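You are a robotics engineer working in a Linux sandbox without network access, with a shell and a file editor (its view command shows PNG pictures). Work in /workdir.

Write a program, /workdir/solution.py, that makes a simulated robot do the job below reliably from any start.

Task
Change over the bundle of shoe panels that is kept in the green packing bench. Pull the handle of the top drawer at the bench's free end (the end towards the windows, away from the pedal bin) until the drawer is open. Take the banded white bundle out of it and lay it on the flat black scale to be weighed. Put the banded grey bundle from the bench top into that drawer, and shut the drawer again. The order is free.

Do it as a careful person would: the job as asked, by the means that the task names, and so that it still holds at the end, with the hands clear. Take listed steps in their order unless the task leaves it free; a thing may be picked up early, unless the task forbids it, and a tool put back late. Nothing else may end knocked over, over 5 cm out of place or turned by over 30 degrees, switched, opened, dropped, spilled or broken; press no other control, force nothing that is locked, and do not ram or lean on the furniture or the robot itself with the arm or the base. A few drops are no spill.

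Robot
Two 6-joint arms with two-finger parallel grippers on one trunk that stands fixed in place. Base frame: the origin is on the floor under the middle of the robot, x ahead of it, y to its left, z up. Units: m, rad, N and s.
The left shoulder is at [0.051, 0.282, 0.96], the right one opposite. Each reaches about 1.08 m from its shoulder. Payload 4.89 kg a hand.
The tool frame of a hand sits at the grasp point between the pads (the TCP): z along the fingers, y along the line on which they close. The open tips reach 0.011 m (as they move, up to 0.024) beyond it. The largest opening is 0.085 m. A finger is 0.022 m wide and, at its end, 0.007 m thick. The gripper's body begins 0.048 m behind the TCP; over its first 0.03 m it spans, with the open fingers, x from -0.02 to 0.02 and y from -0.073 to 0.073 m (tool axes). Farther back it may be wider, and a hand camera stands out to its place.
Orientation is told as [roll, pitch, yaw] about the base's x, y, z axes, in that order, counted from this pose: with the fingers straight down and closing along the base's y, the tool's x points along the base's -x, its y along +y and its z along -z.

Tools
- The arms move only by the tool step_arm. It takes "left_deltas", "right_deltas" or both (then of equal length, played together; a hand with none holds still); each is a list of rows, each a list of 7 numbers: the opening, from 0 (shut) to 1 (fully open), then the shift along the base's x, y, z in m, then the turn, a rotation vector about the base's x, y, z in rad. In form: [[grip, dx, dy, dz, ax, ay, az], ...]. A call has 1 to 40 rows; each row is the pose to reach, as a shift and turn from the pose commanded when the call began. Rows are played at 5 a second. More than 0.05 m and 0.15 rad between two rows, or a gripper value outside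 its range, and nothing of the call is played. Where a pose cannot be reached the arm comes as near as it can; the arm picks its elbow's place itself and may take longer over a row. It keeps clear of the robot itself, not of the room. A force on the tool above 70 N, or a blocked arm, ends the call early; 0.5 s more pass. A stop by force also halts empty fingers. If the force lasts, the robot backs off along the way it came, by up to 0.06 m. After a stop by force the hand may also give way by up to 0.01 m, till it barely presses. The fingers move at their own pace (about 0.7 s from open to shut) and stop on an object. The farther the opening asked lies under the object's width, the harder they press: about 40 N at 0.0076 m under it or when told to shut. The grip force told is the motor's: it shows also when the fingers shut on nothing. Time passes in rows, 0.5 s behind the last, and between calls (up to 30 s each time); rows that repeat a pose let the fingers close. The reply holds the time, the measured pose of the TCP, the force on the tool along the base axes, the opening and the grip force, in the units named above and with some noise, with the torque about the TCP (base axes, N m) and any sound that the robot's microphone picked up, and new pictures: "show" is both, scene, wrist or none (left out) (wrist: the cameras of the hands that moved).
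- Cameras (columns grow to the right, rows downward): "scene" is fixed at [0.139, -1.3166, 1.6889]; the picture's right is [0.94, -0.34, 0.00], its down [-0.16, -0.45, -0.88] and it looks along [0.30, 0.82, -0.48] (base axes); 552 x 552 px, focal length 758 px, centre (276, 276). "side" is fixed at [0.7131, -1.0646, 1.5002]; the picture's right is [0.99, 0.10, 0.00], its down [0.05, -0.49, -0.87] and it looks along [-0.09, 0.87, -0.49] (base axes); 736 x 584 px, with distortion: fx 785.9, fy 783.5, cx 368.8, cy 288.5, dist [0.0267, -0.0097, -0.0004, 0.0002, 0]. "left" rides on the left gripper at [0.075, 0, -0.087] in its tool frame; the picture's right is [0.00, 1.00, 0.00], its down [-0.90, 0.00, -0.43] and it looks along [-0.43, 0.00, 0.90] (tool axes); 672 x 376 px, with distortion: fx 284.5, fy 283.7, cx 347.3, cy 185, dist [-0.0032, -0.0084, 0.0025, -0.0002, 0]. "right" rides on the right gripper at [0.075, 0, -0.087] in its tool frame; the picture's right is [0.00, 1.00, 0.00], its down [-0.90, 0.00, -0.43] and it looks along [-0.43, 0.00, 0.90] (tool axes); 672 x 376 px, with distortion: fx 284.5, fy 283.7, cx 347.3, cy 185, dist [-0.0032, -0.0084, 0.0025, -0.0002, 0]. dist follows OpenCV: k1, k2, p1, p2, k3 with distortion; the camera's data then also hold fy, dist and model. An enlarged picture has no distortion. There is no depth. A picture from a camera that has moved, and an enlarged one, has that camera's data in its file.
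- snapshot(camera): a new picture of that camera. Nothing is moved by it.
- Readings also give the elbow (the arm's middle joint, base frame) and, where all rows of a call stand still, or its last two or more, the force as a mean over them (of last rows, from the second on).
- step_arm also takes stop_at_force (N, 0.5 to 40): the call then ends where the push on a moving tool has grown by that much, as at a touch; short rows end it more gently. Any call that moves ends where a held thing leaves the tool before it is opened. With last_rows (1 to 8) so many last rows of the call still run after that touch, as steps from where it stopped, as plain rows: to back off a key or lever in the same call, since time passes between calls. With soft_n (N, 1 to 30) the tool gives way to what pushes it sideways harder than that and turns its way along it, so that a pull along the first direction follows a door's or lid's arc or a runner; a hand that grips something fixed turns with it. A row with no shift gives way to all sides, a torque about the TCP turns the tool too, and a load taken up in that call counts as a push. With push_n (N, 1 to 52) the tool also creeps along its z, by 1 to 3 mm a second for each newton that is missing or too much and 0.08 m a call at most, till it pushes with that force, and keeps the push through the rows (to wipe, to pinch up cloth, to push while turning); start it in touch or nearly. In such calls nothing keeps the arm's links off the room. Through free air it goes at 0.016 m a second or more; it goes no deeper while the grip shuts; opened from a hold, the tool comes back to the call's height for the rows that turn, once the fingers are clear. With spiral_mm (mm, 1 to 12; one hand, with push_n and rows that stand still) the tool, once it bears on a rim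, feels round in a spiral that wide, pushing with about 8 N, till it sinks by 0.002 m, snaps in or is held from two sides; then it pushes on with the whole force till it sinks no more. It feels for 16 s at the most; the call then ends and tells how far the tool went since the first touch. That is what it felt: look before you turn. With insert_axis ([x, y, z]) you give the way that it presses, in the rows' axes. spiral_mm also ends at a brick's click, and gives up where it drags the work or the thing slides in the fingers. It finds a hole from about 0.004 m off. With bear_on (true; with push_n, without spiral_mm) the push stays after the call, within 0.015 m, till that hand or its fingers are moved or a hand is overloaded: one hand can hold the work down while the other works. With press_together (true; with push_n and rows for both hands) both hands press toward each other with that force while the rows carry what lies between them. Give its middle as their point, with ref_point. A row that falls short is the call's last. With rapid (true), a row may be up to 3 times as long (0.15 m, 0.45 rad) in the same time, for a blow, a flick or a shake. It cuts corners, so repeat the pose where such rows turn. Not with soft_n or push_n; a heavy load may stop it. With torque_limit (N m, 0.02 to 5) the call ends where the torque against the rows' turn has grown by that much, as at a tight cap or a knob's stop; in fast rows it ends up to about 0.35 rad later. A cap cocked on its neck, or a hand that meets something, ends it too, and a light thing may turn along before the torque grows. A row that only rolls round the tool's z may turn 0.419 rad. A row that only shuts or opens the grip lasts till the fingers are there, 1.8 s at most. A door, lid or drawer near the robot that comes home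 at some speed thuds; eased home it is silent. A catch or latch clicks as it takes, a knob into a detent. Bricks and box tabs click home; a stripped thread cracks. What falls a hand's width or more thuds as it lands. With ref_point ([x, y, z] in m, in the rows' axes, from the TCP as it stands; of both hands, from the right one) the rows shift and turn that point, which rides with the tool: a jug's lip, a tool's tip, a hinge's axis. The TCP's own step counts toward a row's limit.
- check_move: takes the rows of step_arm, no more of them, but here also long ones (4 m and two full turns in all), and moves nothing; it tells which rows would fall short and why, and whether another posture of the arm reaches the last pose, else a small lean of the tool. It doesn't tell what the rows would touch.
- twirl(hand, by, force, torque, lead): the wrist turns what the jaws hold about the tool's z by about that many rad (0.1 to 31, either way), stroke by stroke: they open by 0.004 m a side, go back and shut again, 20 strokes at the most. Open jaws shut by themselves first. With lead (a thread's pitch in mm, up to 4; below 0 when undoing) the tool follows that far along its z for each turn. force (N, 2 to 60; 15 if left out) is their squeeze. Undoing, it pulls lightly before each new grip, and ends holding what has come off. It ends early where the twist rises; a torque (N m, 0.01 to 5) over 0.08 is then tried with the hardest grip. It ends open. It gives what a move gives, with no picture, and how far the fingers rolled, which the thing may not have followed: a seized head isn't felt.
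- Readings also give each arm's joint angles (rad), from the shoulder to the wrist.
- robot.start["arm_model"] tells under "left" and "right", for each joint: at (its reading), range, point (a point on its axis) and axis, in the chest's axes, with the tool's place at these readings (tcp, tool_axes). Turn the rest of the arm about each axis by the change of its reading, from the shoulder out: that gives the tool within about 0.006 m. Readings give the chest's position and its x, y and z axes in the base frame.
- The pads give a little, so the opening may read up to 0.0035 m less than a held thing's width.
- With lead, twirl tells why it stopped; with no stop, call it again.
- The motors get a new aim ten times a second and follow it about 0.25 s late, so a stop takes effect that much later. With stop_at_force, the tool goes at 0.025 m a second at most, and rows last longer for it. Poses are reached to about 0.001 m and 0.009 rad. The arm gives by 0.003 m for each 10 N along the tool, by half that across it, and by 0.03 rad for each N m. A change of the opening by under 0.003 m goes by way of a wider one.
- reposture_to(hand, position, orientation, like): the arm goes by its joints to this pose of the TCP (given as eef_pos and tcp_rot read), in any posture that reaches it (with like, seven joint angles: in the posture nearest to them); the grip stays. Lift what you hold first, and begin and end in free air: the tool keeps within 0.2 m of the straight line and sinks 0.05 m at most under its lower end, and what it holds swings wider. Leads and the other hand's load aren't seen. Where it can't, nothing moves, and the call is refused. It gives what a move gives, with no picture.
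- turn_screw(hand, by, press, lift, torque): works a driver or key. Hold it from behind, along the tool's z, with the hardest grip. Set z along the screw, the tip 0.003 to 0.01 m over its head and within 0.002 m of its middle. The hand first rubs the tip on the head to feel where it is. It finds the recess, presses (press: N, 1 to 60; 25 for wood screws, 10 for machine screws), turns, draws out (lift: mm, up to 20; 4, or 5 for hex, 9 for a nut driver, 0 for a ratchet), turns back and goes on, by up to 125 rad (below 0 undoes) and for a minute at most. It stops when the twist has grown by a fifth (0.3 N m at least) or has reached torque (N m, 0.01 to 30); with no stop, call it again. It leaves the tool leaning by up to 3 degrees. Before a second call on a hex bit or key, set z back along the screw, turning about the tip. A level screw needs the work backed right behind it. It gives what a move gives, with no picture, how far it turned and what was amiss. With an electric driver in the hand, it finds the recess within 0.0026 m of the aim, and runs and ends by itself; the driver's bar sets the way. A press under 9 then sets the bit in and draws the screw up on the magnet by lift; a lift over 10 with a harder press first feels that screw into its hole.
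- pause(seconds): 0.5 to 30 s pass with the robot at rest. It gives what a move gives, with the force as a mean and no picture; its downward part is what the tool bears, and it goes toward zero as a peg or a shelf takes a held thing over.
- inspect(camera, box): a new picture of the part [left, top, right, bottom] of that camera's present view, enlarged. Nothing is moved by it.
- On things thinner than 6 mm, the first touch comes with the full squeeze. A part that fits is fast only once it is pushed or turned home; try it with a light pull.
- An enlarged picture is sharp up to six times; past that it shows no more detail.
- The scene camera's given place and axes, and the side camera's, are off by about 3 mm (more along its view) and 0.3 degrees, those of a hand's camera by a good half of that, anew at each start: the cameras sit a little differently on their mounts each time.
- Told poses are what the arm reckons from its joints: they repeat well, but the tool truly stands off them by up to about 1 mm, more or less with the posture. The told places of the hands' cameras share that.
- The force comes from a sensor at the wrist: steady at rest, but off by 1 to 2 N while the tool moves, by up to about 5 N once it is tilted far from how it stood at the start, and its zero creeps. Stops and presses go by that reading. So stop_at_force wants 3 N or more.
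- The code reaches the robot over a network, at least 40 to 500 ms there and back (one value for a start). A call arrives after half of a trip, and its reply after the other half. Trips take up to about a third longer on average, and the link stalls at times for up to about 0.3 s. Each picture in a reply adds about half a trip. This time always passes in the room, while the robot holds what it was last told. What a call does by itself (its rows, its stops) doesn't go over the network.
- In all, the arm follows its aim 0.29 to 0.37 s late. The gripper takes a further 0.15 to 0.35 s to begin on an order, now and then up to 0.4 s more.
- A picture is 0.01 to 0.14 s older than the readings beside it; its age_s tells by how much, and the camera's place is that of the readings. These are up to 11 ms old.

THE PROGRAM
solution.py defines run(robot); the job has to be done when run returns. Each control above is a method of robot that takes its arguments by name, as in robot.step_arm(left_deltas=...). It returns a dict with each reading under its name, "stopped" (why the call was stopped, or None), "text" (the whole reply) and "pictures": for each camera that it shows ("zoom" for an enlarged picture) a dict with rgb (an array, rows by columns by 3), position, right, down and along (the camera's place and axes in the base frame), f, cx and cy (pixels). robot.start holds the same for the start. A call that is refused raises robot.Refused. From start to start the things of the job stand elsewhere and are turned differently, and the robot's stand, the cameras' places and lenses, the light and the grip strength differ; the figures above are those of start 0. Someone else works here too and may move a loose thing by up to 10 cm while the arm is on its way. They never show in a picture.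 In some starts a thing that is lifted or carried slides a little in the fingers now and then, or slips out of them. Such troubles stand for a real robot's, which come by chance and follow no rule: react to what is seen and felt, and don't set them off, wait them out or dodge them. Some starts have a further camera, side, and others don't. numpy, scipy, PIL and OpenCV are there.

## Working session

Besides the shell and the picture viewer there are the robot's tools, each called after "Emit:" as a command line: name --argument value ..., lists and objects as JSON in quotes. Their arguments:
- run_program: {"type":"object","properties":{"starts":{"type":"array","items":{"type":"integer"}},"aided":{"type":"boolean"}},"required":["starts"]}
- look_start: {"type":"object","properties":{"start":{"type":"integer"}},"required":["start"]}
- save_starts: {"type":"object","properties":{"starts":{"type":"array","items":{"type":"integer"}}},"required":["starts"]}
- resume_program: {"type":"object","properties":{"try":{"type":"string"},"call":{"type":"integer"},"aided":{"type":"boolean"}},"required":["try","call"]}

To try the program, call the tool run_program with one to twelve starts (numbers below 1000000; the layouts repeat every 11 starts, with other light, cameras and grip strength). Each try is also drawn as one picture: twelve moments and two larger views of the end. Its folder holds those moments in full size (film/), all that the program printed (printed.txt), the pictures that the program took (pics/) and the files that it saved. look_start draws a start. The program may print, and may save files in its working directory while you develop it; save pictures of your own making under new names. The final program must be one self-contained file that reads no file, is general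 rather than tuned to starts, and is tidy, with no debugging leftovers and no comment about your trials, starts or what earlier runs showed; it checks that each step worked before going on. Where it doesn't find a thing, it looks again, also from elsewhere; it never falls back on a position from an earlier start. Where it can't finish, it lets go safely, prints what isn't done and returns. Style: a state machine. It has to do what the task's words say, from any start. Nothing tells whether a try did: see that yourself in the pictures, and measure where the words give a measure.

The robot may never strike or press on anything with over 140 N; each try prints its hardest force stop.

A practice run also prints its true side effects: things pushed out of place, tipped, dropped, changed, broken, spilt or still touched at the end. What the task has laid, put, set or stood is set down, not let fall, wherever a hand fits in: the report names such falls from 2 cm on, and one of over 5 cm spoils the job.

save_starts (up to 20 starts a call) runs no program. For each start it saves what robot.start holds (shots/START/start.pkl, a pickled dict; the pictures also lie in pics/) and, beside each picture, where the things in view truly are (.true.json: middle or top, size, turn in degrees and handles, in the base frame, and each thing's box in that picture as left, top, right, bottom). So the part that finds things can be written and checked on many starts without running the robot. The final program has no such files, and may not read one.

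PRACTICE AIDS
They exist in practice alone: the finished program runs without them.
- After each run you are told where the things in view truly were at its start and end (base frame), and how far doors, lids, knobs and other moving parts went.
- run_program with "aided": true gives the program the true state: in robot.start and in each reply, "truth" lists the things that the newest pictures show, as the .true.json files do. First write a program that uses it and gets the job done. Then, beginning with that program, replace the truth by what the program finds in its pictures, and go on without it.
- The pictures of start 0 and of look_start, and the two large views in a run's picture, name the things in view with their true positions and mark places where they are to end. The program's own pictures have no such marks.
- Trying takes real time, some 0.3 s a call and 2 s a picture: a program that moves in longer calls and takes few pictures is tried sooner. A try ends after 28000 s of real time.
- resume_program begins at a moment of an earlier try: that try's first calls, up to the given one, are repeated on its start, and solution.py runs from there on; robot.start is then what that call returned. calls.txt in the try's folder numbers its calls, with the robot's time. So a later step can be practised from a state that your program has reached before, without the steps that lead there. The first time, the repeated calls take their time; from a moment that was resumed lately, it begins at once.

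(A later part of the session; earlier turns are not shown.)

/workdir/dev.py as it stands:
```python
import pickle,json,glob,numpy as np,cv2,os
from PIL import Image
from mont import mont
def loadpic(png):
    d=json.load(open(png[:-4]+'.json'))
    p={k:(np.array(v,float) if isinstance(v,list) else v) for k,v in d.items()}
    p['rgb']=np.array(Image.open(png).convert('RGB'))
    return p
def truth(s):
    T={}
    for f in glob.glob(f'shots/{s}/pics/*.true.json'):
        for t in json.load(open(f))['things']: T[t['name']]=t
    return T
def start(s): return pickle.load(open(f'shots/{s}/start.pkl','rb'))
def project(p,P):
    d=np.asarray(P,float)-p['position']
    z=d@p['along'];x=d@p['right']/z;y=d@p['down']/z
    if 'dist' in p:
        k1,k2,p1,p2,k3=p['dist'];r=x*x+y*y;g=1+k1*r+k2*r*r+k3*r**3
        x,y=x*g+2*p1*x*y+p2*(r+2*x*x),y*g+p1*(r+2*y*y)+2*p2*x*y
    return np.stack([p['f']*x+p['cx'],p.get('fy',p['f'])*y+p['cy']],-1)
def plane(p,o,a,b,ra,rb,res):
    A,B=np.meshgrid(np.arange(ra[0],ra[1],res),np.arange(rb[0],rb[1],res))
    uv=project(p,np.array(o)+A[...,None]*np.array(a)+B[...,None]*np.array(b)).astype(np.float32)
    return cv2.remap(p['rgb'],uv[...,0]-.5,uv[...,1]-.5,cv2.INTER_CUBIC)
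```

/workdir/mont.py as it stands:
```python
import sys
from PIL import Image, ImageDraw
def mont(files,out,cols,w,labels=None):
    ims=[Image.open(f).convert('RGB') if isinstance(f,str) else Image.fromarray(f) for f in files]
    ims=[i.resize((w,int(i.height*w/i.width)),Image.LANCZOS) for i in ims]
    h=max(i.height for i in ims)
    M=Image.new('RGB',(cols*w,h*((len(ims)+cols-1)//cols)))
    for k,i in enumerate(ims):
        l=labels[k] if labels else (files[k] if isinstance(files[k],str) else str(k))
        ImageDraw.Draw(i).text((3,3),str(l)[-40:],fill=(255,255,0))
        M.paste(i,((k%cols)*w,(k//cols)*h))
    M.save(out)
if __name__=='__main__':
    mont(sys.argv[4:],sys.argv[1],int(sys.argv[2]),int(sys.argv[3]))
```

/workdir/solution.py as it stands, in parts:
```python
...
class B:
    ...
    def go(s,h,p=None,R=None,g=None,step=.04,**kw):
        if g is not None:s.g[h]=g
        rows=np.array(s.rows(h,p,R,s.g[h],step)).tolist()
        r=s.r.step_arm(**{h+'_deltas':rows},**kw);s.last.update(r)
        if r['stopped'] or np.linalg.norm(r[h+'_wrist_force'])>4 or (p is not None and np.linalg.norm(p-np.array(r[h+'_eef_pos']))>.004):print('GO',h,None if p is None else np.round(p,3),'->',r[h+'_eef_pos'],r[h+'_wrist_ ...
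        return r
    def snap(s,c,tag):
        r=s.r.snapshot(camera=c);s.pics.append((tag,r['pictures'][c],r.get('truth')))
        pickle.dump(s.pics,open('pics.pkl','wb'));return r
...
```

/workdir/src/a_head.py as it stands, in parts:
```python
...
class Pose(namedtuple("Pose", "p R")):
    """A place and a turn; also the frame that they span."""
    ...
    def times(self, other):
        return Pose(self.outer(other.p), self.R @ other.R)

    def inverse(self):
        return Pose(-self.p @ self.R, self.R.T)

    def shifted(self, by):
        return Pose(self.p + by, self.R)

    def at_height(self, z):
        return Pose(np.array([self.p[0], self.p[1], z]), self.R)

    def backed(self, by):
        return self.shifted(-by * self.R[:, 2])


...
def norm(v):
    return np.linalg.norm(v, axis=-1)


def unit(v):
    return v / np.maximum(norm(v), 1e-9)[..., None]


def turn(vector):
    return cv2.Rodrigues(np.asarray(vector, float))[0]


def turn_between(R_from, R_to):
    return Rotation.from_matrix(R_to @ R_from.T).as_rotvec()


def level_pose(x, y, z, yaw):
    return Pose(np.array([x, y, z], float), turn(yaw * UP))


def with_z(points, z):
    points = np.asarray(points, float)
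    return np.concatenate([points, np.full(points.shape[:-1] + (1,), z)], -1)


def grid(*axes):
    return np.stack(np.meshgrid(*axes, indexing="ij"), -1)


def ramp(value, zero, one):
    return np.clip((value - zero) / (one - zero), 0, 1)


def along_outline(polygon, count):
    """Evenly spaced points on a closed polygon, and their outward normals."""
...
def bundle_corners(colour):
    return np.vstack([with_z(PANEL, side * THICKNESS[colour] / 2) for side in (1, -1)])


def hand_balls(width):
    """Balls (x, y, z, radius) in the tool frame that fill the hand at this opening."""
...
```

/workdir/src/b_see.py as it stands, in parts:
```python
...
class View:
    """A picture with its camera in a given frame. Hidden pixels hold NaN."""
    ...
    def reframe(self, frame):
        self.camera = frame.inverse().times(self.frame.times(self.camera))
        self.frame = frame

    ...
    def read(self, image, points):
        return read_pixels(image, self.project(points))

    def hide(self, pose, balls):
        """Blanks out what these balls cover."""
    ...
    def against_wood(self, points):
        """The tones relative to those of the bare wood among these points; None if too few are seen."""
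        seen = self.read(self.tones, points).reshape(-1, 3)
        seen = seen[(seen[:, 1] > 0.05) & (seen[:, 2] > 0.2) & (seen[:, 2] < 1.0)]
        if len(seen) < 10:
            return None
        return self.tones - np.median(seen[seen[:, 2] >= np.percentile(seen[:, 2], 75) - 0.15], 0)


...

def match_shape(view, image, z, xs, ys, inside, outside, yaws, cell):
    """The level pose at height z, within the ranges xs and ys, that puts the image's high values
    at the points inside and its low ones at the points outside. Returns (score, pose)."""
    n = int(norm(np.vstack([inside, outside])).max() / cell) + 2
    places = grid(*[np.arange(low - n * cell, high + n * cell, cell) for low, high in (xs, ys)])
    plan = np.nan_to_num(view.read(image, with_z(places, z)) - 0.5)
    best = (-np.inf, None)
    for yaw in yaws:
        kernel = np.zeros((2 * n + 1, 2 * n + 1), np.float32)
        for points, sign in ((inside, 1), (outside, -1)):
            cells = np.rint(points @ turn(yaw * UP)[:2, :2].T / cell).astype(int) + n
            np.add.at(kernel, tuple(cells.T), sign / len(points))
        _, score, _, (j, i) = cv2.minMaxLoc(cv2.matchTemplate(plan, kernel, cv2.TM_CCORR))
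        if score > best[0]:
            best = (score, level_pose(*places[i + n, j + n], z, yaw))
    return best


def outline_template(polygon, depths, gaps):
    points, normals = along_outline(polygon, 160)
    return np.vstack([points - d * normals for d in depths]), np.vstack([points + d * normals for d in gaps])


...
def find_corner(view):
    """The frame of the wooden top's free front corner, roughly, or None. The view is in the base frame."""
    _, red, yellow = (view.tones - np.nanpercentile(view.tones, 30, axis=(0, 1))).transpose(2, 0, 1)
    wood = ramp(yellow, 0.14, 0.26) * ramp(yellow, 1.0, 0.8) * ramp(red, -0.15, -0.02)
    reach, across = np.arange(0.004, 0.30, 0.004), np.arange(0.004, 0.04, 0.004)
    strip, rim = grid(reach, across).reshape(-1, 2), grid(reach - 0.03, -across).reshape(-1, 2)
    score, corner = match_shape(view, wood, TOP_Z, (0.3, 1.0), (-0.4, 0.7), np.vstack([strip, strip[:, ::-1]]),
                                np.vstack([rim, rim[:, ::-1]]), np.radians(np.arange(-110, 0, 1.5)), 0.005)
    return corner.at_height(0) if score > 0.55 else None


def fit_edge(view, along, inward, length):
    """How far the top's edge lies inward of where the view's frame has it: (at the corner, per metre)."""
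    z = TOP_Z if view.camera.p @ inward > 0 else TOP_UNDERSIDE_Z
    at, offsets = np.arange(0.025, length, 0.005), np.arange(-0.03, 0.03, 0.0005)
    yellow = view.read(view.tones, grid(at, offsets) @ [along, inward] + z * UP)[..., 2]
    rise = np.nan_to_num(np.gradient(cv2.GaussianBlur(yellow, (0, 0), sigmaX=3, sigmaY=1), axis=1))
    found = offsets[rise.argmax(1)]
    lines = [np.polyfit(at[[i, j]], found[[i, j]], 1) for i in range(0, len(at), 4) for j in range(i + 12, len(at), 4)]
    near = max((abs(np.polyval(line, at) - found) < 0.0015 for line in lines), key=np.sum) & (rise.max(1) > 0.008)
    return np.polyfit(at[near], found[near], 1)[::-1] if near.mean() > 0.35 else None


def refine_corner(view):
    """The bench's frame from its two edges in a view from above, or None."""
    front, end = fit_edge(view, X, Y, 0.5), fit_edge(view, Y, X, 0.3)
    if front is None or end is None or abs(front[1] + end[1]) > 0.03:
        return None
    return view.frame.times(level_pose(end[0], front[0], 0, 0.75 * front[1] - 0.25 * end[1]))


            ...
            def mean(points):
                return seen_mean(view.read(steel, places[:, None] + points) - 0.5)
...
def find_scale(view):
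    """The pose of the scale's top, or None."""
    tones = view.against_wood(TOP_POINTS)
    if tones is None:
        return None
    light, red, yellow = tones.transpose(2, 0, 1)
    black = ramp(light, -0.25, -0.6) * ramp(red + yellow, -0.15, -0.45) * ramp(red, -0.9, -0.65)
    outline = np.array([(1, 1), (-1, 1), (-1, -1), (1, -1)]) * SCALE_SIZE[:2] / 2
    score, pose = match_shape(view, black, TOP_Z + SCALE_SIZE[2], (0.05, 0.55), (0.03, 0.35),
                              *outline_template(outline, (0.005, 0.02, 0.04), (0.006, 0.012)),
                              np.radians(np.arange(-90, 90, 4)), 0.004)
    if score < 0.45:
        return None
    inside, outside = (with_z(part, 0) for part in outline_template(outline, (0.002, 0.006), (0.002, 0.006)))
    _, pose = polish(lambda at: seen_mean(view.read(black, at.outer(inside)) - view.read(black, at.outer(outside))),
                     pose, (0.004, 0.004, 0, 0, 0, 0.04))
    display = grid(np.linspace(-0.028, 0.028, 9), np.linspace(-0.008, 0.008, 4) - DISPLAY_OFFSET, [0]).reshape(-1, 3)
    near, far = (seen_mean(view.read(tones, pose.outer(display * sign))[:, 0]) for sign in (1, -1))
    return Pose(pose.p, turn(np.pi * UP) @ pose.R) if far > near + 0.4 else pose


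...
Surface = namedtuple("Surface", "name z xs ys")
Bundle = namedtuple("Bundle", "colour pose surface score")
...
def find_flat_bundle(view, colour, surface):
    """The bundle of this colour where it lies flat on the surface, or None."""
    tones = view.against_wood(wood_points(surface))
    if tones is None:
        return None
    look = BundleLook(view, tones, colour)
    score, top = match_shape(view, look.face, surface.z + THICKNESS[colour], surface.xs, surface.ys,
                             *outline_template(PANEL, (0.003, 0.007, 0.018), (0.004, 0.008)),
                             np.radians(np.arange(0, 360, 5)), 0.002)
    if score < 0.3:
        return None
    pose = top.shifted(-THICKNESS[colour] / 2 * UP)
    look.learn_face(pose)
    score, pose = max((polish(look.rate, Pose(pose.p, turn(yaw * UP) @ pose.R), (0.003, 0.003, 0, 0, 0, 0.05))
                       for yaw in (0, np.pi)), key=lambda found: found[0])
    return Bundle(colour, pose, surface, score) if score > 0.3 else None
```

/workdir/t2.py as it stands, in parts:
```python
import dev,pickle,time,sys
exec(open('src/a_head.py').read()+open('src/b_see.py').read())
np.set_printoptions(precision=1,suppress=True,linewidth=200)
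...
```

```bash
cd /workdir; python3 - <<'E'
s=open('src/b_see.py').read()
a=s.index("def match_shape");b=s.index("def outline_template")
s=s[:a]+'''def match_shape(view, image, z, xs, ys, templates, yaws, cell):
    """The level pose at height z, within the ranges xs and ys, that suits all templates best. A template
    is a pair: points where the image should be high, and where it should be low. Returns (score, pose)."""
    n = int(max(norm(points).max() for template in templates for points in template) / cell) + 2
    places = grid(*[np.arange(low - n * cell, high + n * cell, cell) for low, high in (xs, ys)])
    plan = np.nan_to_num(view.read(image, with_z(places, z)) - 0.5)

    def response(template, yaw):
        kernel = np.zeros((2 * n + 1, 2 * n + 1), np.float32)
        for points, sign in zip(template, (1, -1)):
            cells = np.rint(points @ turn(yaw * UP)[:2, :2].T / cell).astype(int) + n
            np.add.at(kernel, tuple(cells.T), sign / len(points))
        return cv2.matchTemplate(plan, kernel, cv2.TM_CCORR)

    best = (-np.inf, None)
    for yaw in yaws:
        _, score, _, (j, i) = cv2.minMaxLoc(np.min([response(template, yaw) for template in templates], 0))
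        if score > best[0]:
            best = (score, level_pose(*places[i + n, j + n], z, yaw))
    return best


'''+s[b:]
a=s.index("    wood = ramp(yellow");b=s.index("def fit_edge")
s=s[:a]+'''    wood = ramp(yellow, 0.08, 0.16) * ramp(yellow, 0.8, 0.6) * ramp(red, -0.1, 0.0)
    reach, across = np.arange(0.004, 0.30, 0.004), np.arange(0.004, 0.04, 0.004)
    strip, rim = grid(reach, across).reshape(-1, 2), grid(reach - 0.03, -across).reshape(-1, 2)
    edges = [(strip, rim), (strip[:, ::-1], rim[:, ::-1])]
    score, corner = match_shape(view, wood, TOP_Z, (0.3, 0.9), (-0.3, 0.6), edges,
                                np.radians(np.arange(-105, 0, 1.5)), 0.005)
    return corner.at_height(0) if score > 0.55 else None


'''+s[b:]
s=s.replace("*outline_template(outline, (0.005, 0.02, 0.04), (0.006, 0.012)),","[outline_template(outline, (0.005, 0.02, 0.04), (0.006, 0.012))],")
s=s.replace("*outline_template(PANEL, (0.003, 0.007, 0.018), (0.004, 0.008)),","[outline_template(PANEL, (0.003, 0.007, 0.018), (0.004, 0.008))],")
s=s.replace("(seen[:, 2] > 0.2) & (seen[:, 2] < 1.0)","(seen[:, 2] > 0.1) & (seen[:, 2] < 0.8)").replace("75) - 0.15]","75) - 0.12]")
open('src/b_see.py','w').write(s)
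E
cat > src/c_move.py <<'E'
# ---------------------------------------------------------------- moving

FAST, CARRYING, CAREFUL, CREEPING = 0.2, 0.11, 0.05, 0.012  # m/s
ROW_TIME = 0.2

Posture = namedtuple("Posture", "heading roll stretch balls")


class Arm:
    """One arm: its readings, its geometry and its moves, all in self.frame."""

    def __init__(self, robot, side):
        self.robot, self.side, self.reading = robot, side, robot.start
        self.frame, self.grip = BASE, 1.0
        model = robot.start["arm_model"][side]
        points, axes = np.array(model["point"]), np.array(model["axis"])
        self.shoulder = points[0] + robot.start["chest position"]
        self.upper, self.fore = (norm(np.cross(points[j] - points[i], axes[1])) for i, j in ((1, 3), (3, 4)))
        self.offset = (points[6] - points[0]) @ axes[1]
        self.wrist = abs((points[6] - points[5]) @ axes[5])
        self.hand = abs((model["tcp"] - points[5]) @ axes[6])
        self.roll_limit = model["range"][6][1]

    @property
    def pose(self):
        R = Rotation.from_euler("xyz", self.reading[self.side + "_tcp_rot"]).as_matrix() @ FINGERS_DOWN
        return self.frame.inverse().times(Pose(np.array(self.reading[self.side + "_eef_pos"]), R))

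    @property
    def width(self):
        return self.reading[self.side + "_width"]

    def posture(self, pose):
        """The arm's heading, the last joint's roll, the share of the arm's length that this pose takes,
        and balls round the wrist."""
        shoulder, z = self.frame.inner(self.shoulder), pose.R[:, 2]
        outer = pose.p - self.hand * z
        x, y, _ = outer - shoulder
        heading = np.arctan2(y, x) - np.arcsin(np.clip(self.offset / np.hypot(x, y), -1, 1))
        across = np.array([-np.sin(heading), np.cos(heading), 0])
        link = unit(np.cross(z, across))
        middle = outer - self.wrist * link
        inner = middle - self.offset * across
        roll = np.arctan2(pose.R[:, 1] @ link, -pose.R[:, 0] @ link)
        stretch = norm(inner - shoulder) / (self.upper + self.fore)
        return Posture(heading, roll, stretch, with_z([outer, middle, inner], 0.065))

    def between(self, start, end, step, angle):
        """Poses from start (left out) to end, turning the way that does not wind up the wrist."""
        first, last = self.posture(start), self.posture(end)
        yaw = (last.heading - last.roll) - (first.heading - first.roll)
        rest = turn_between(start.R, turn(-yaw * UP) @ end.R)
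        n = max(1, int(np.ceil(max(norm(end.p - start.p) / step, norm(rest + yaw * UP) / angle))))
        return [Pose(start.p + s * (end.p - start.p), turn(s * yaw * UP) @ turn(s * rest) @ start.R)
                for s in np.arange(1, n + 1) / n]

    def path(self, poses, step, angle):
        return [pose for start, end in zip(poses, poses[1:]) for pose in self.between(start, end, step, angle)]

    def rows(self, poses):
        start = self.pose
        return [[self.grip, *map(float, self.frame.R @ (pose.p - start.p)),
                 *map(float, self.frame.R @ turn_between(start.R, pose.R))] for pose in poses]

    def play(self, rows, **options):
        self.reading = self.robot.step_arm(**{self.side + "_deltas": rows}, **options)
        return self.reading["stopped"]

    def can_reach(self, poses):
        reply = self.robot.check_move(**{self.side + "_deltas": self.rows(poses)})
        return "fall short" not in reply["text"]

    def move(self, poses, speed=FAST, **options):
        """Goes through the poses; tells whether the hand got to the last one without a stop."""
        steps = []
        for start, end in zip([self.pose] + poses, poses):
            steps += self.between(start, end, speed * ROW_TIME, min(0.12, speed)) + [end]
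        while steps:
            rows = np.array(self.rows(steps[:40]))
            wound = np.flatnonzero(norm(rows[:, 4:]) > 2.8)
            count = wound[0] if len(wound) else len(rows)
            if self.play(rows[:count].tolist(), **options):
                return False
            aim, steps = steps[count - 1], steps[count:]
            if norm(aim.p - self.pose.p) > 0.008 or norm(turn_between(self.pose.R, aim.R)) > 0.028:
                return False
        return True

    def set_width(self, width):
        self.grip = float(np.clip(width / MAX_WIDTH, 0, 1))
        self.play([[self.grip, 0, 0, 0, 0, 0, 0]] * 3)

    def look(self):
        view = View(self.robot.snapshot(camera=self.side)["pictures"][self.side], self.frame)
        view.hide(self.pose, hand_balls(self.width))
        return view


def camera_pose(place, heading, lean):
    """The tool pose with its camera at this place, the fingers leaning from straight down towards the heading."""
    R = turn(heading * UP) @ turn(-lean * Y) @ FINGERS_DOWN
    return Pose(np.asarray(place) - R @ CAMERA_IN_TOOL, R)


def handle_pose(handle, skew):
    """The tool pose on the handle: jaws across the bar, fingers a little down, the wrist swung aside by skew."""
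    dip = 0.45
    z = np.cos(skew) * (np.cos(dip) * Y - np.sin(dip) * UP) - np.sin(skew) * X
    y = np.sin(dip) * Y + np.cos(dip) * UP
    return Pose(handle + 0.01 * X, np.stack([np.cross(y, z), y, z], 1)).backed(0.005)


E
cat > src/d_plan.py <<'E'
# ---------------------------------------------------------------- planning

MARGIN = 0.025
TRAVEL_Z = 0.96
HOVER = 0.03

Box = namedtuple("Box", "pose half")
Grasp = namedtuple("Grasp", "cost pose way_in way_out")
Delivery = namedtuple("Delivery", "cost way pose")


def box(xs, ys, zs):
    low, high = np.transpose([xs, ys, zs])
    return Box(Pose((low + high) / 2, np.eye(3)), (high - low) / 2)


def bench_boxes(opened):
    front, inner = np.subtract(DRAWER_FRONT_Y, opened)
    left, right = DRAWER_X
    return [box((0, 1.6), (0, 0.6), (TOP_UNDERSIDE_Z, TOP_Z)),
            box((0.02, left), (0.02, 0.6), (0, TOP_UNDERSIDE_Z)),
            box((right, 1.6), (0.02, 0.6), (0, TOP_UNDERSIDE_Z)),
            box((0.02, 0.42), (front, front + 0.018), (0.62, DRAWER_FRONT_Z)),
            box(DRAWER_X, (front, inner), (0.62, DRAWER_WALL_Z)),
            box((left - 0.012, left), (inner, 0.1), (0.62, DRAWER_WALL_Z)),
            box((right, right + 0.012), (inner, 0.1), (0.62, DRAWER_WALL_Z)),
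            box((0, 1.6), (0.312, 0.6), (TOP_Z, TOP_Z + 0.07)),  # trays along the back
            box((0.42, 1.6), (0.03, 0.6), (TOP_Z, TOP_Z + 0.07))]  # packing things beyond the scale


def bundle_balls(colour, pose):
    """Points on a bundle at this pose, as balls. Their radius is negative: a bundle may start in touch."""
    rim = along_outline(PANEL, 24)[0]
    points = np.vstack([with_z(rim, k * THICKNESS[colour]) for k in (-0.5, 0, 0.5)])
    return with_z(pose.outer(points), -0.005)


def resting(bundle):
    """The turn in which the bundle is to be set down, and the height of its middle then."""
    normal = bundle.pose.R[:, 2] * np.sign(bundle.pose.R[2, 2])
    return turn(unit(np.cross(normal, UP)) * np.arccos(min(1.0, normal[2]))) @ bundle.pose.R, THICKNESS[bundle.colour] / 2


class Planner:
    """Finds ways for one arm among boxes. A cost is infinite where the arm can't go."""

    def __init__(self, arm, boxes):
        self.arm, self.boxes = arm, boxes

    def reach_cost(self, pose):
        posture = self.arm.posture(pose)
        spare_roll = self.arm.roll_limit - abs(posture.roll)
        if posture.stretch > 0.985 or spare_roll < 0.1:
            return np.inf
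        return 2 * ramp(posture.stretch, 0.93, 0.985) ** 2 + ramp(spare_roll, 0.35, 0.1)

    def way_cost(self, way, balls, floor):
        """The cost of a way for these balls on the tool. What does not rise above floor is left out."""
        poses = way[:1] + self.arm.path(way, 0.015, 0.12)
        cost = max(self.reach_cost(pose) for pose in poses[::3] + way)
        if np.isinf(cost):
            return cost
        placed = np.array([np.vstack([np.c_[pose.outer(balls[:, :3]), balls[:, 3]], self.arm.posture(pose).balls])
                           for pose in poses])
        gaps = np.full(len(poses), np.inf)
        for solid in self.boxes:
            if solid.pose.p[2] + solid.half[2] > floor + 0.003:
                beyond = abs(solid.pose.inner(placed[..., :3])) - solid.half
                distance = norm(np.maximum(beyond, 0)) + np.minimum(beyond.max(-1), 0) - placed[..., 3]
                gaps = np.minimum(gaps, distance.min(1))
        tight = ramp(gaps, MARGIN, 0) ** 2
        return cost + 3 * tight.max() + 0.3 * tight.sum() if gaps.min() > 0 else np.inf

    def way_up(self, start, balls, floor, height):
        """The best way from start up to this height, if need be with a shift aside first: (cost, way)."""
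        best = (np.inf, None)
        for length in (0, 0.025, 0.05, 0.09):
            for angle in np.arange(8 if length else 1) * np.pi / 4:
                if best[0] < 0.5 + 10 * length:
                    return best
                aside = start.shifted(length * turn(angle * UP) @ X)
                way = [start, aside][:2 if length else 1] + [aside.at_height(max(height, start.p[2]))]
                cost = 10 * length + self.way_cost(way, balls, floor)
                best = min(best, (cost, way), key=lambda option: option[0])
        return best

    def way_off(self, pose, floor):
        """The best way for the open hand from round a bundle up into free air: (cost, way)."""
        balls, options = hand_balls(MAX_WIDTH), []
        for direction in (UP, -pose.R[:, 2]):
            clear = pose.shifted(0.06 * direction / direction[2])
            options.append((self.way_cost([pose, clear], balls, floor), clear))
        cost, clear = min(options, key=lambda option: option[0])
        if np.isinf(cost):
            return cost, None
        more, way = self.way_up(clear, balls, floor, TRAVEL_Z)
        return cost + more, way

    def grasp_poses(self, bundle):
        """Tool poses with the jaws across the bundle, each with a cost for being less sure."""
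        closing, along = bundle.pose.R[:, 0], bundle.pose.R[:, 1]
        downward = unit(closing * closing[2] - UP)
        for y in (closing, -closing):
            upright = np.stack([np.cross(y, downward), y, downward], 1)
            for lean in np.arange(-0.75, 0.5, 0.15):
                for shift, cost in ((-0.006, 0), (-0.02, 0.6), (-0.035, 2)):
                    pose = Pose(bundle.pose.p + shift * along, turn(-lean * y) @ upright)
                    yield cost + 2 * lean ** 2, pose.at_height(max(pose.p[2], bundle.surface.z + 0.028))

    def grasp(self, bundle, goal):
        """The best grasp of the bundle from which it can be set down at the goal, or None."""
        floor, open_hand = bundle.surface.z, hand_balls(MAX_WIDTH)
        options = [(cost + self.way_cost([pose], open_hand, floor), cost, pose) for cost, pose in self.grasp_poses(bundle)]
        best = Grasp(np.inf, None, None, None)
        for least, cost, pose in sorted(options, key=lambda option: option[0]):
            if least >= best.cost:
                break
            carried = bundle._replace(pose=bundle.pose.shifted((self.carry_z(bundle, pose) - pose.p[2]) * UP))
            delivery = self.delivery(pose.at_height(self.carry_z(bundle, pose)), carried, goal, best.cost - least)
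            if delivery is None:
                continue
            cost_in, way_in = self.way_off(pose, floor)
            if cost + delivery.cost + cost_in >= best.cost:
                continue
            cost_out, way_out = self.way_up(pose.shifted(0.02 * UP), self.laden(bundle, pose), floor,
                                            self.carry_z(bundle, pose))
            if cost + delivery.cost + cost_in + cost_out < best.cost:
                best = Grasp(cost + delivery.cost + cost_in + cost_out, pose, way_in[::-1], way_out)
        return best if np.isfinite(best.cost) else None

    @staticmethod
    def laden(bundle, tool):
        return np.vstack([hand_balls(0.068), bundle_balls(bundle.colour, tool.inverse().times(bundle.pose))])

    @staticmethod
    def carry_z(bundle, tool):
        """The tool's height at which the bundle in it clears the scale."""
        lowest = bundle.pose.outer(bundle_corners(bundle.colour))[:, 2].min()
        return tool.p[2] - lowest + TOP_Z + SCALE_SIZE[2] + HOVER

    def delivery(self, tool, bundle, goal, limit=np.inf):
        """The best way to bring the lifted bundle to just over the goal, or None."""
        hold, balls = bundle.pose.inverse().times(tool), self.laden(bundle, tool)
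        R, height = resting(bundle)
        options = []
        for yaw in np.arange(-12, 12) * np.pi / 12:
            pose = Pose(goal + height * UP, turn(yaw * UP) @ R).times(hold)
            rolled = abs(self.arm.posture(pose).roll - self.arm.posture(tool).roll)
            options.append((0.1 * rolled + self.reach_cost(pose), pose))
        best = Delivery(limit, None, None)
        for cost, pose in sorted(options, key=lambda option: option[0]):
            if cost >= best.cost:
                break
            cost += self.way_cost([pose, pose.shifted(0.03 * UP).backed(0.04)], hand_balls(MAX_WIDTH), goal[2])
            for rise in (0, 0.05):
                start = tool.at_height(max(tool.p[2], self.carry_z(bundle, tool) + rise))
                end = pose.at_height(start.p[2])
                for extra, via in ((0, []), (0.3, [Pose(start.p, end.R)]), (0.3, [Pose(end.p, start.R)])):
                    total = cost + extra + 20 * rise
                    if total < best.cost:
                        way = [start, *via, end, pose.shifted(HOVER * UP)]
                        total += self.way_cost(way, balls, 0)
                        best = min(best, Delivery(total, way, pose), key=lambda option: option.cost)
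        return best if best.way else None


E
cat > src/e_job.py <<'E'
# ---------------------------------------------------------------- the job

class GiveUp(Exception):
    pass


class Job:
    """The state machine: each state does one step, checks it and returns the next state."""

    MAX_VISITS = 10

    def __init__(self, robot):
        self.robot = robot
        self.left, self.right = Arm(robot, "left"), Arm(robot, "right")
        self.to_do = ["open", "white", "grey", "shut"]
        self.visits = Counter()
        self.overview = self.handle = self.shut_y = self.skew = self.scale = None
        self.bundles = {}
        self.grasp = self.hold = self.delivery = None
        self.set_down_gently = False

    def run(self):
        state = self.find_bench
        while state:
            key = (state.__name__, *self.to_do[:1])
            self.attempt = self.visits[key]
            self.visits[key] += 1
            if self.attempt >= self.MAX_VISITS:
                raise GiveUp("the step '%s' kept failing" % state.__name__.replace("_", " "))
            state = state()

    # What is known.

    @property
    def opened(self):
        return self.shut_y - self.handle[1]

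    @property
    def colour(self):
        return self.to_do[0]

    def surfaces(self):
        x, y, z = self.scale.p
        return {"drawer": Surface("drawer", DRAWER_FLOOR_Z, DRAWER_X, (DRAWER_FRONT_Y[1] - self.opened, 0.06)),
                "top": Surface("top", TOP_Z, (0, 0.5), (0, 0.33)),
                "scale": Surface("scale", z, (x - 0.1, x + 0.1), (y - 0.11, y + 0.11))}

    def goal(self):
        if self.colour == "white":
            return self.scale.outer(PAN_OFFSET * Y)
        return np.array([np.mean(DRAWER_X), (DRAWER_FRONT_Y[1] - self.opened) / 2, DRAWER_FLOOR_Z])

    def planner(self):
        boxes = bench_boxes(self.opened)
        boxes.append(Box(self.scale.shifted(-SCALE_SIZE[2] / 2 * UP), SCALE_SIZE / 2))
        boxes.append(Box(self.right.pose.backed(0.14), np.array([0.08, 0.09, 0.17])))
        for colour, bundle in self.bundles.items():
            if colour != self.colour:
                boxes.append(Box(bundle.pose, bundle_corners(colour).max(0)))
        return Planner(self.left, boxes)

    # Looking.

    def travel(self, arm, pose):
        """Takes an empty hand to a pose in free air, by way of the travel height."""
        way = [pose] if arm.pose.p[2] > TRAVEL_Z - 0.01 else [arm.pose.at_height(TRAVEL_Z), pose]
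        return arm.move(way) or arm.move([pose], CAREFUL)

    def elsewhere(self):
        """A shift of the viewpoint that differs from attempt to attempt."""
        return min(self.attempt, 1) * 0.04 * turn(2.4 * self.attempt * UP) @ X

    def view_top(self):
        self.travel(self.left, camera_pose([0.1, -0.06, 1.2] + self.elsewhere(), np.pi / 2, 0.2))
        return self.left.look()

    def view_drawer(self):
        self.travel(self.left, camera_pose([0.21, 0.07 - self.opened, 1.08] + self.elsewhere() * X, np.pi / 2, 0))
        return self.left.look()

    def view_from_side(self):
        view = self.right.look()
        view.hide(self.left.pose, hand_balls(self.left.width))
        return view

    def use_frame(self, frame):
        self.left.frame = self.right.frame = frame

    # States.

    def find_bench(self):
        self.use_frame(BASE)
        pictures = self.robot.start["pictures"]
        if self.attempt:
            self.travel(self.left, camera_pose([0.42, 0.25, 1.28] + 2 * self.elsewhere(), 0, 0.1))
        for camera in sorted(pictures):
            picture = self.robot.snapshot(camera=camera)["pictures"][camera] if self.attempt else pictures[camera]
            corner = find_corner(View(picture, BASE))
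            if corner is None:
                continue
            self.use_frame(corner)
            self.overview = self.view_top()
            frame = refine_corner(self.overview)
            if frame is None:
                continue
            self.use_frame(frame)
            self.overview.reframe(frame)
            return self.survey_top
        return self.find_bench

    def survey_top(self):
        view = self.view_top() if self.attempt else self.overview
        self.scale = find_scale(view)
        grey = find_flat_bundle(view, "grey", Surface("top", TOP_Z, (0, 0.5), (0, 0.33)))
        if grey:
            self.bundles["grey"] = grey
        return self.find_handle if self.scale else self.survey_top

    def find_handle(self):
        front = np.array([np.mean(DRAWER_X), DRAWER_FRONT_Y[0] - HANDLE_STANDOFF, (DRAWER_FLOOR_Z + DRAWER_FRONT_Z) / 2])
        for self.skew in (0.25, 0.35, 0.45, 0.53, 0.6):
            pose = handle_pose(front, self.skew)
            pulled = pose.shifted(-(DRAWER_TRAVEL + 0.015) * Y)
            above = pose.backed(0.1).at_height(TRAVEL_Z)
            if self.right.can_reach([above, pose.backed(0.1), pose, pulled, pulled.backed(0.045)]):
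                break
        before = pose.backed(0.09).shifted(self.elsewhere() * X)
        if not self.right.move([above, before] if self.right.pose.p[2] > TOP_Z else [before]):
            return self.find_handle
        self.handle = find_handle([self.overview, self.right.look()], front, (0.05, 0.006, 0.024))
        if self.handle is None:
            return self.find_handle
        self.shut_y = self.handle[1]
        return self.grip_handle

    def return_to_handle(self):
        before = handle_pose(self.handle, self.skew).backed(0.045 if self.opened > 0.1 else 0.09)
        if self.right.pose.p[2] > TOP_Z:
            self.travel(self.right, before.at_height(TRAVEL_Z))
        if not self.right.move([before], CARRYING):
            return self.return_to_handle
        view = self.right.look()
        seen = find_handle([view], self.handle, (0, 0.03 * (1 + self.attempt), 0))
        if seen is None:
            return self.return_to_handle
        if norm(seen - self.handle) > 0.007:
            self.handle = seen
        return self.grip_handle

    def grip_handle(self):
        pose = handle_pose(self.handle, self.skew)
        self.right.set_width(0.03)
        self.right.move([pose.backed(0.035)], CAREFUL)
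        if not self.right.move([pose], CAREFUL, stop_at_force=5):
            self.right.move([self.right.pose.backed(0.005)], CAREFUL)
        if norm(self.right.pose.p - pose.p) < 0.012:
            self.right.set_width(0)
            if self.on_handle():
                return self.pull_drawer if self.to_do[0] == "open" else self.push_drawer
        self.leave_handle()
        return self.return_to_handle

    def on_handle(self):
        return abs(self.right.width - HANDLE_THICKNESS) < 0.005

    def leave_handle(self):
        self.right.set_width(0.03)
        return self.right.move([self.right.pose.backed(0.045)], CAREFUL)

    def slide_drawer(self, opened, speed, **options):
        """Moves the gripped drawer towards this opening; tells whether it got there."""
        start = self.right.pose
        arrived = self.right.move([start.shifted((self.opened - opened) * Y)], speed, **options)
        self.handle = self.handle + self.right.pose.p - start.p
        return arrived

    def pull_drawer(self):
        if self.slide_drawer(DRAWER_TRAVEL - 0.025, 0.08, soft_n=10) or self.on_handle():
            self.slide_drawer(DRAWER_TRAVEL - 0.002, CREEPING, stop_at_force=12)
        if not self.leave_handle() or self.opened < 0.9 * DRAWER_TRAVEL:
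            return self.return_to_handle
        self.to_do.pop(0)
        return self.take_watch

    def take_watch(self):
        arrived = self.travel(self.right, camera_pose([0.56, -0.36, 1.2], 2.35, 0.42))
        return self.find_bundle if arrived else self.take_watch

    def find_bundle(self):
        known = self.bundles.get(self.colour)
        in_drawer = known.pose.p[1] < 0 if known else self.colour == "white"
        for drawer in (in_drawer, not in_drawer):
            view = self.view_drawer() if drawer else self.view_top()
            if not drawer:
                self.scale = find_scale(view) or self.scale
            found = [find_flat_bundle(view, self.colour, self.surfaces()[name])
                     for name in (["drawer"] if drawer else ["scale", "top"])]
            found = [bundle for bundle in found if bundle and self.support(bundle.pose.p) == bundle.surface.name]
            if found:
                self.bundles[self.colour] = found[0]
                return self.judge_bundle
        return self.find_bundle

    def support(self, point):
        if point[2] < TOP_Z:
            return "drawer"
        return "scale" if np.all(abs(self.scale.inner(point)[:2]) < SCALE_SIZE[:2] / 2) else "top"

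    def judge_bundle(self):
        bundle = self.bundles[self.colour]
        off = norm((bundle.pose.p - self.goal())[:2])
        if self.set_down_gently and off < (0.025 if self.colour == "white" else 0.1):
            self.set_down_gently = False
            self.to_do.pop(0)
            return self.clear_drawer if self.to_do[0] == "shut" else self.find_bundle
        self.set_down_gently = False
        return self.reach_bundle

    def reach_bundle(self):
        bundle = self.bundles[self.colour]
        grasp = self.planner().grasp(bundle, self.goal())
        if grasp is None:
            return self.find_bundle
        self.grasp = grasp
        if not (self.travel(self.left, grasp.way_in[0]) and self.left.move(grasp.way_in[1:], 0.07)):
            return self.withdraw
        seen = find_flat_bundle(self.left.look(), self.colour, bundle.surface)
        if seen is None or norm(seen.pose.p - bundle.pose.p) > 0.014 or norm(turn_between(bundle.pose.R, seen.pose.R)) > 0.12:
            return self.withdraw
        correction = seen.pose.times(bundle.pose.inverse())
        self.bundles[self.colour] = seen
        self.grasp = grasp._replace(pose=correction.times(grasp.pose),
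                                    way_in=grasp.way_in[:-1] + [correction.times(grasp.way_in[-1])],
                                    way_out=[correction.times(pose) for pose in grasp.way_out])
        return self.grip_bundle

    def withdraw(self):
        """Opens the left hand and takes it up into free air."""
        self.left.set_width(MAX_WIDTH)
        self.hold = None
        if self.left.pose.p[2] < TRAVEL_Z - 0.01:
            floor = self.surfaces()[self.support(self.left.pose.p)].z
            _, way = self.planner().way_off(self.left.pose, floor)
            way = way or [self.left.pose.backed(0.06)]
            if self.left.move(way[:1], CAREFUL):
                self.left.move(way[1:], CARRYING)
        return self.find_bundle

    def holding(self):
        return 0.04 < self.left.width < 0.082

    def grip_bundle(self):
        if not self.left.move([self.grasp.way_in[-1], self.grasp.pose], CAREFUL, stop_at_force=5):
            return self.withdraw
        self.left.set_width(0)
        if not self.holding():
            return self.withdraw
        self.hold = self.left.pose.inverse().times(self.bundles[self.colour].pose)
        self.left.look()
        return self.lift_bundle

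    def carried(self):
        self.bundles[self.colour] = self.bundles[self.colour]._replace(pose=self.left.pose.times(self.hold))
        return self.bundles[self.colour]

    def lift_bundle(self):
        self.left.move(self.grasp.way_out, 0.07)
        self.carried()
        return self.carry_bundle if self.holding() else self.withdraw

    def carry_bundle(self):
        self.left.look()
        if self.colour == "white":
            self.scale = find_scale(self.view_from_side()) or self.scale
        self.delivery = self.planner().delivery(self.left.pose, self.carried(), self.goal())
        if self.delivery is None:
            raise GiveUp("there is no clear way for the %s bundle" % self.colour)
        arrived = self.left.move(self.delivery.way, CARRYING)
        self.carried()
        if not self.holding():
            return self.withdraw
        return self.set_bundle_down if arrived else self.carry_bundle

    def set_bundle_down(self):
        self.left.look()
        self.view_from_side()
        self.left.move([self.delivery.pose.shifted(-0.01 * UP)], CREEPING, stop_at_force=4)
        self.carried()
        self.set_down_gently = self.holding()
        return self.withdraw

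    def clear_drawer(self):
        self.travel(self.left, camera_pose([0.1, -0.06, 1.2], np.pi / 2, 0.2))
        return self.return_to_handle

    def push_drawer(self):
        if self.slide_drawer(0.02, 0.06, soft_n=10) or self.on_handle():
            self.slide_drawer(-0.006, 0.007, stop_at_force=12)
        self.leave_handle()
        if self.opened > 0.003:
            return self.return_to_handle
        self.to_do.pop(0)
        self.right.move([self.right.pose.backed(0.08)])
        return None


def run(robot):
    job = Job(robot)
    try:
        job.run()
    except GiveUp as reason:
        print("Not done:", job.to_do, reason)
E
cat > src/z_dev.py <<'E'


import pickle as _pk, time as _tm, traceback as _tb
_run = run
class _Proxy:
    def __init__(s, r):
        s.r = r; s.start = r.start; s.Refused = r.Refused; s.log = []; s.state = ''; s.f = open('log.txt', 'w'); s.n = 0; s.job = None; s.t = _tm.process_time(); s.T = {}
    def __getattr__(s, name):
        def call(**kw):
            cpu = _tm.process_time() - s.t
            r = getattr(s.r, name)(**kw); s.n += 1; j = s.job; F = j.left.frame
            line = f'{s.n} {s.state} {name}' + (f' cpu={cpu:.1f}' if cpu > .5 else '')
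            if name == 'step_arm':
                h = 'left' if 'left_deltas' in kw else 'right'
                line += f" {h[0]} t={r['clock']} p={F.inner(r[h+'_eef_pos']).round(3).tolist()} F={r[h+'_wrist_force']} w={r[h+'_width']} {r.get('heard','')} {(r['stopped'] or '')[:75]}"
                if r.get('heard') or (r['stopped'] and 'as was asked' not in r['stopped']): print(line)
            if name == 'check_move': line += r['text'][:90]
            if name == 'snapshot':
                line += ' ' + kw['camera'] + f' #{len(s.log)}'
                s.log.append(dict(n=s.n, state=s.state, cam=kw['camera'], pic=r['pictures'][kw['camera']], truth=r.get('truth'), frame=tuple(F), left=tuple(j.left.pose), right=tuple(j.right.pose), lw=j.left.width, rw=j.right.width, todo=list(j.to_do), hold=j.hold and tuple(j.hold)))
                for t in r.get('truth') or []:
                    if 'bundle' in t['name'] or t['name'] == 'kitchen scale':
                        d = f" | {t['name'].split()[1]} {F.inner(t['centre']).round(3).tolist()} y{t['yaw']+45} t{t['tilt']}"
                        if s.T.get(t['name']) != d: line += d
                        s.T[t['name']] = d
            s.f.write(line + '\n'); s.f.flush(); s.t = _tm.process_time()
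            return r
        return call
def run(robot):
    P = _Proxy(robot); seq = []
    init = Job.__init__
    def _init(self, r): init(self, r); P.job = self
    Job.__init__ = _init
    import functools
    def wrap(name):
        f = getattr(Job, name)
        @functools.wraps(f)
        def g(self):
            P.state = name; seq.append(name)
            out = (_HOOK(self, name, f) if '_HOOK' in globals() else f(self))
            if name in ('find_bundle', 'reach_bundle') and self.bundles.get(self.to_do[0]):
                b = self.bundles[self.to_do[0]]
                P.f.write(f"   est {b.colour} {b.surface.name} {b.pose.p.round(3).tolist()} y{np.degrees(np.arctan2(-b.pose.R[0,1], b.pose.R[1,1])):.0f} t{np.degrees(np.arccos(min(1,b.pose.R[2,2]))):.0f} s={b.score:.2f}" + (f" cost={self.grasp.cost:.1f} z={self.grasp.pose.R[:,2].round(2)} x={self.grasp.pose.R[:,0].round(2)} at={b.pose.inner(self.grasp.pose.p).round(3)}" if name == 'reach_bundle' and self.grasp else '') + '\n')
            return out
        setattr(Job, name, g)
    for name in _STATES: wrap(name)
    try: _run(P)
    finally:
        _pk.dump(P.log, open('log.pkl', 'wb')); print(len(seq), 'states', {k: v for k, v in Counter(seq).items() if k in ('reach_bundle', 'grip_bundle', 'lift_bundle', 'grip_handle', 'find_bundle', 'carry_bundle')})
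E
cat > build.py <<'E'
import sys,re
s=''.join(open(f'src/{n}.py').read() for n in('a_head','b_see','c_move','d_plan','e_job'))
open('core.py','w').write(s)
if 'final' not in sys.argv:
    j=open('src/e_job.py').read()
    defs=set(re.findall(r'(?<!@property\n)    def (\w+)\(self\):',j))
    st=sorted(d for d in defs if re.search(r'self\.'+d+r'\b(?!\()',j))
    s+=open('src/z_dev.py').read()+f'_STATES={st}\n'
    for a in sys.argv[1:]: s+=open(a).read()
open('solution.py','w').write(s)
E
python3 build.py; tail -1 solution.py
cat > t4.py <<'E'
from core import *
import dev,time,pickle,types
np.set_printoptions(precision=2,suppress=True,linewidth=200)
s2=2**-.5
def tf(T):
    H=np.array(T['left top drawer']['handles'][0]);return level_pose(H[0]-.212*s2,H[1]+.228*s2,0,-np.pi/4),H
def mkjob(s):
    D=dict((p[0],(p[1],{t['name']:t for t in p[2]})) for p in pickle.load(open(f'runs/004_start{s}/pics.pkl','rb')))
    F,H=tf(D['bench'][1]);T=D['drawer'][1];tp=lambda n:F.inverse().times(level_pose(*T[n]['centre'],np.radians(T[n]['yaw'])))
    j=Job(types.SimpleNamespace(start=dev.start(0)));j.use_frame(F);j.shut_y=-.008;j.handle=np.array([.22,-.336,.698]);j.scale=tp('kitchen scale').at_height(.818)
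    w=F.times(camera_pose([0.56, -0.36, 1.2], 2.35, 0.42));j.right.reading={'right_eef_pos':w.p,'right_tcp_rot':Rotation.from_matrix(w.R@FINGERS_DOWN).as_euler('xyz')}
    j.bundles={c:Bundle(c,tp(f'banded {c} bundle'),j.surfaces()[n],1) for c,n in(('white','drawer'),('grey','top'))}
    return j
if __name__=='__main__':
  bad=0
  for s in range(20):
    S=dev.start(s);F,H=tf(dev.truth(s));o=[]
    for c in('left','right','scene','side'):
        k=find_corner(View(S['pictures'][c],BASE));o.append('-' if k is None else int(1000*norm(k.p-F.p)))
    print(o,end=' ')
  print()
  for s in range(22,33):
    j=mkjob(s)
    for c in('white','grey'):
        j.to_do=[c];t=time.time();b=j.bundles[c];g=j.planner().grasp(b,j.goal())
        print(s,c,round(time.time()-t,1),g and (round(float(g.cost),1),'camup',round(float(g.pose.R[2,0]),2),round(float(b.pose.inner(g.pose.p)[1]),3),len(g.way_in),len(g.way_out),round(float(j.left.posture(g.pose).roll),1)),end='   ')
        j.bundles[c]=b._replace(pose=level_pose(*j.goal()+.024*UP,1.9))
    print()
E
python3 t4.py
```

```text
_STATES=['carry_bundle', 'clear_drawer', 'find_bench', 'find_bundle', 'find_handle', 'grip_bundle', 'grip_handle', 'judge_bundle', 'lift_bundle', 'pull_drawer', 'push_drawer', 'reach_bundle', 'return_to_handle', 'set_bundle_down', 'survey_top', 'take_watch', 'withdraw']
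[11, 56, 53, 62] [4, '-', 373, 2] [4, 22, 8, 44] ['-', 22, 366, 199] [4, 22, 43, 373] [9, 175, 2, 369] [8, '-', 159, 565] [4, 142, 373, 380] [9, 391, 373, 377] ['-', 177, 367, 17] [11, 26, 39, 362] [19, '-', 49, '-'] [8, 29, 32, 371] [2, 173, 7, 8] ['-', 25, 373, 370] [8, 391, 17, 380] [7, 22, 24, 16] [7, '-', 353, '-'] [11, 146, 98, 369] [16, 29, 373, 369] 
22 white 0.0 None   22 grey 0.0 (0.0, 'camup', 0.0, -0.006, 2, 2, -0.5)   
23 white 3.1 (4.9, 'camup', 0.56, -0.02, 2, 3, -0.6)   23 grey 0.0 (0.0, 'camup', 0.0, -0.006, 2, 2, -1.8)   
24 white 0.2 (0.8, 'camup', -0.15, -0.006, 2, 2, -2.4)   24 grey 0.0 (0.1, 'camup', 0.0, -0.006, 2, 2, -0.7)   
25 white 0.7 (2.0, 'camup', 0.56, -0.006, 2, 3, 1.7)   25 grey 0.0 (0.0, 'camup', 0.0, -0.006, 2, 2, 0.2)   
26 white 0.2 (0.8, 'camup', -0.15, -0.006, 2, 2, 0.5)   26 grey 0.0 (0.0, 'camup', 0.0, -0.006, 2, 2, -1.7)   
27 white 0.1 (0.4, 'camup', 0.3, -0.006, 2, 2, 0.6)   27 grey 0.0 (0.0, 'camup', 0.0, -0.006, 2, 2, 1.8)   
28 white 0.1 (1.0, 'camup', 0.56, -0.006, 2, 3, 1.8)   28 grey 0.0 (0.0, 'camup', 0.0, -0.006, 2, 2, -0.3)   
29 white 0.1 (1.1, 'camup', 0.3, -0.006, 2, 2, 1.3)   29 grey 0.0 (0.0, 'camup', 0.0, -0.006, 2, 2, -0.0)   
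30 white 0.2 (0.1, 'camup', 0.15, -0.006, 2, 2, -1.7)   30 grey 0.1 (0.0, 'camup', 0.0, -0.006, 2, 2, -2.3)   
31 white 0.1 (1.7, 'camup', -0.43, -0.006, 2, 2, -0.4)   31 grey 0.0 (0.0, 'camup', 0.0, -0.006, 2, 2, 0.2)   
32 white 0.1 None   32 grey 0.0 (0.0, 'camup', 0.0, -0.006, 2, 2, -0.5)   
```

```bash
cd /workdir; cat > t3.py <<'E'
from t4 import *
ims=[]
for s in(3,9,14,7):
    S=dev.start(s)
    for c in('left','right','scene','side'):
        view=View(S['pictures'][c],BASE)
        _, red, yellow = (view.tones - np.nanpercentile(view.tones, 30, axis=(0, 1))).transpose(2, 0, 1)
        wood = ramp(yellow, 0.08, 0.16) * ramp(yellow, 0.8, 0.6) * ramp(red, -0.1, 0.0)
        P=with_z(grid(np.arange(1.3,.3,-.004),np.arange(.7,-.4,-.004)),.8)
        ims.append(np.uint8(np.nan_to_num(np.dstack([view.read(wood,P),view.read(ramp(yellow,0,.4),P),view.read(ramp(yellow,0,.4),P)]),nan=.2)*255))
dev.mont(ims,'v/a.png',4,275)
E
python3 t3.py
```

```text
(no output)
```

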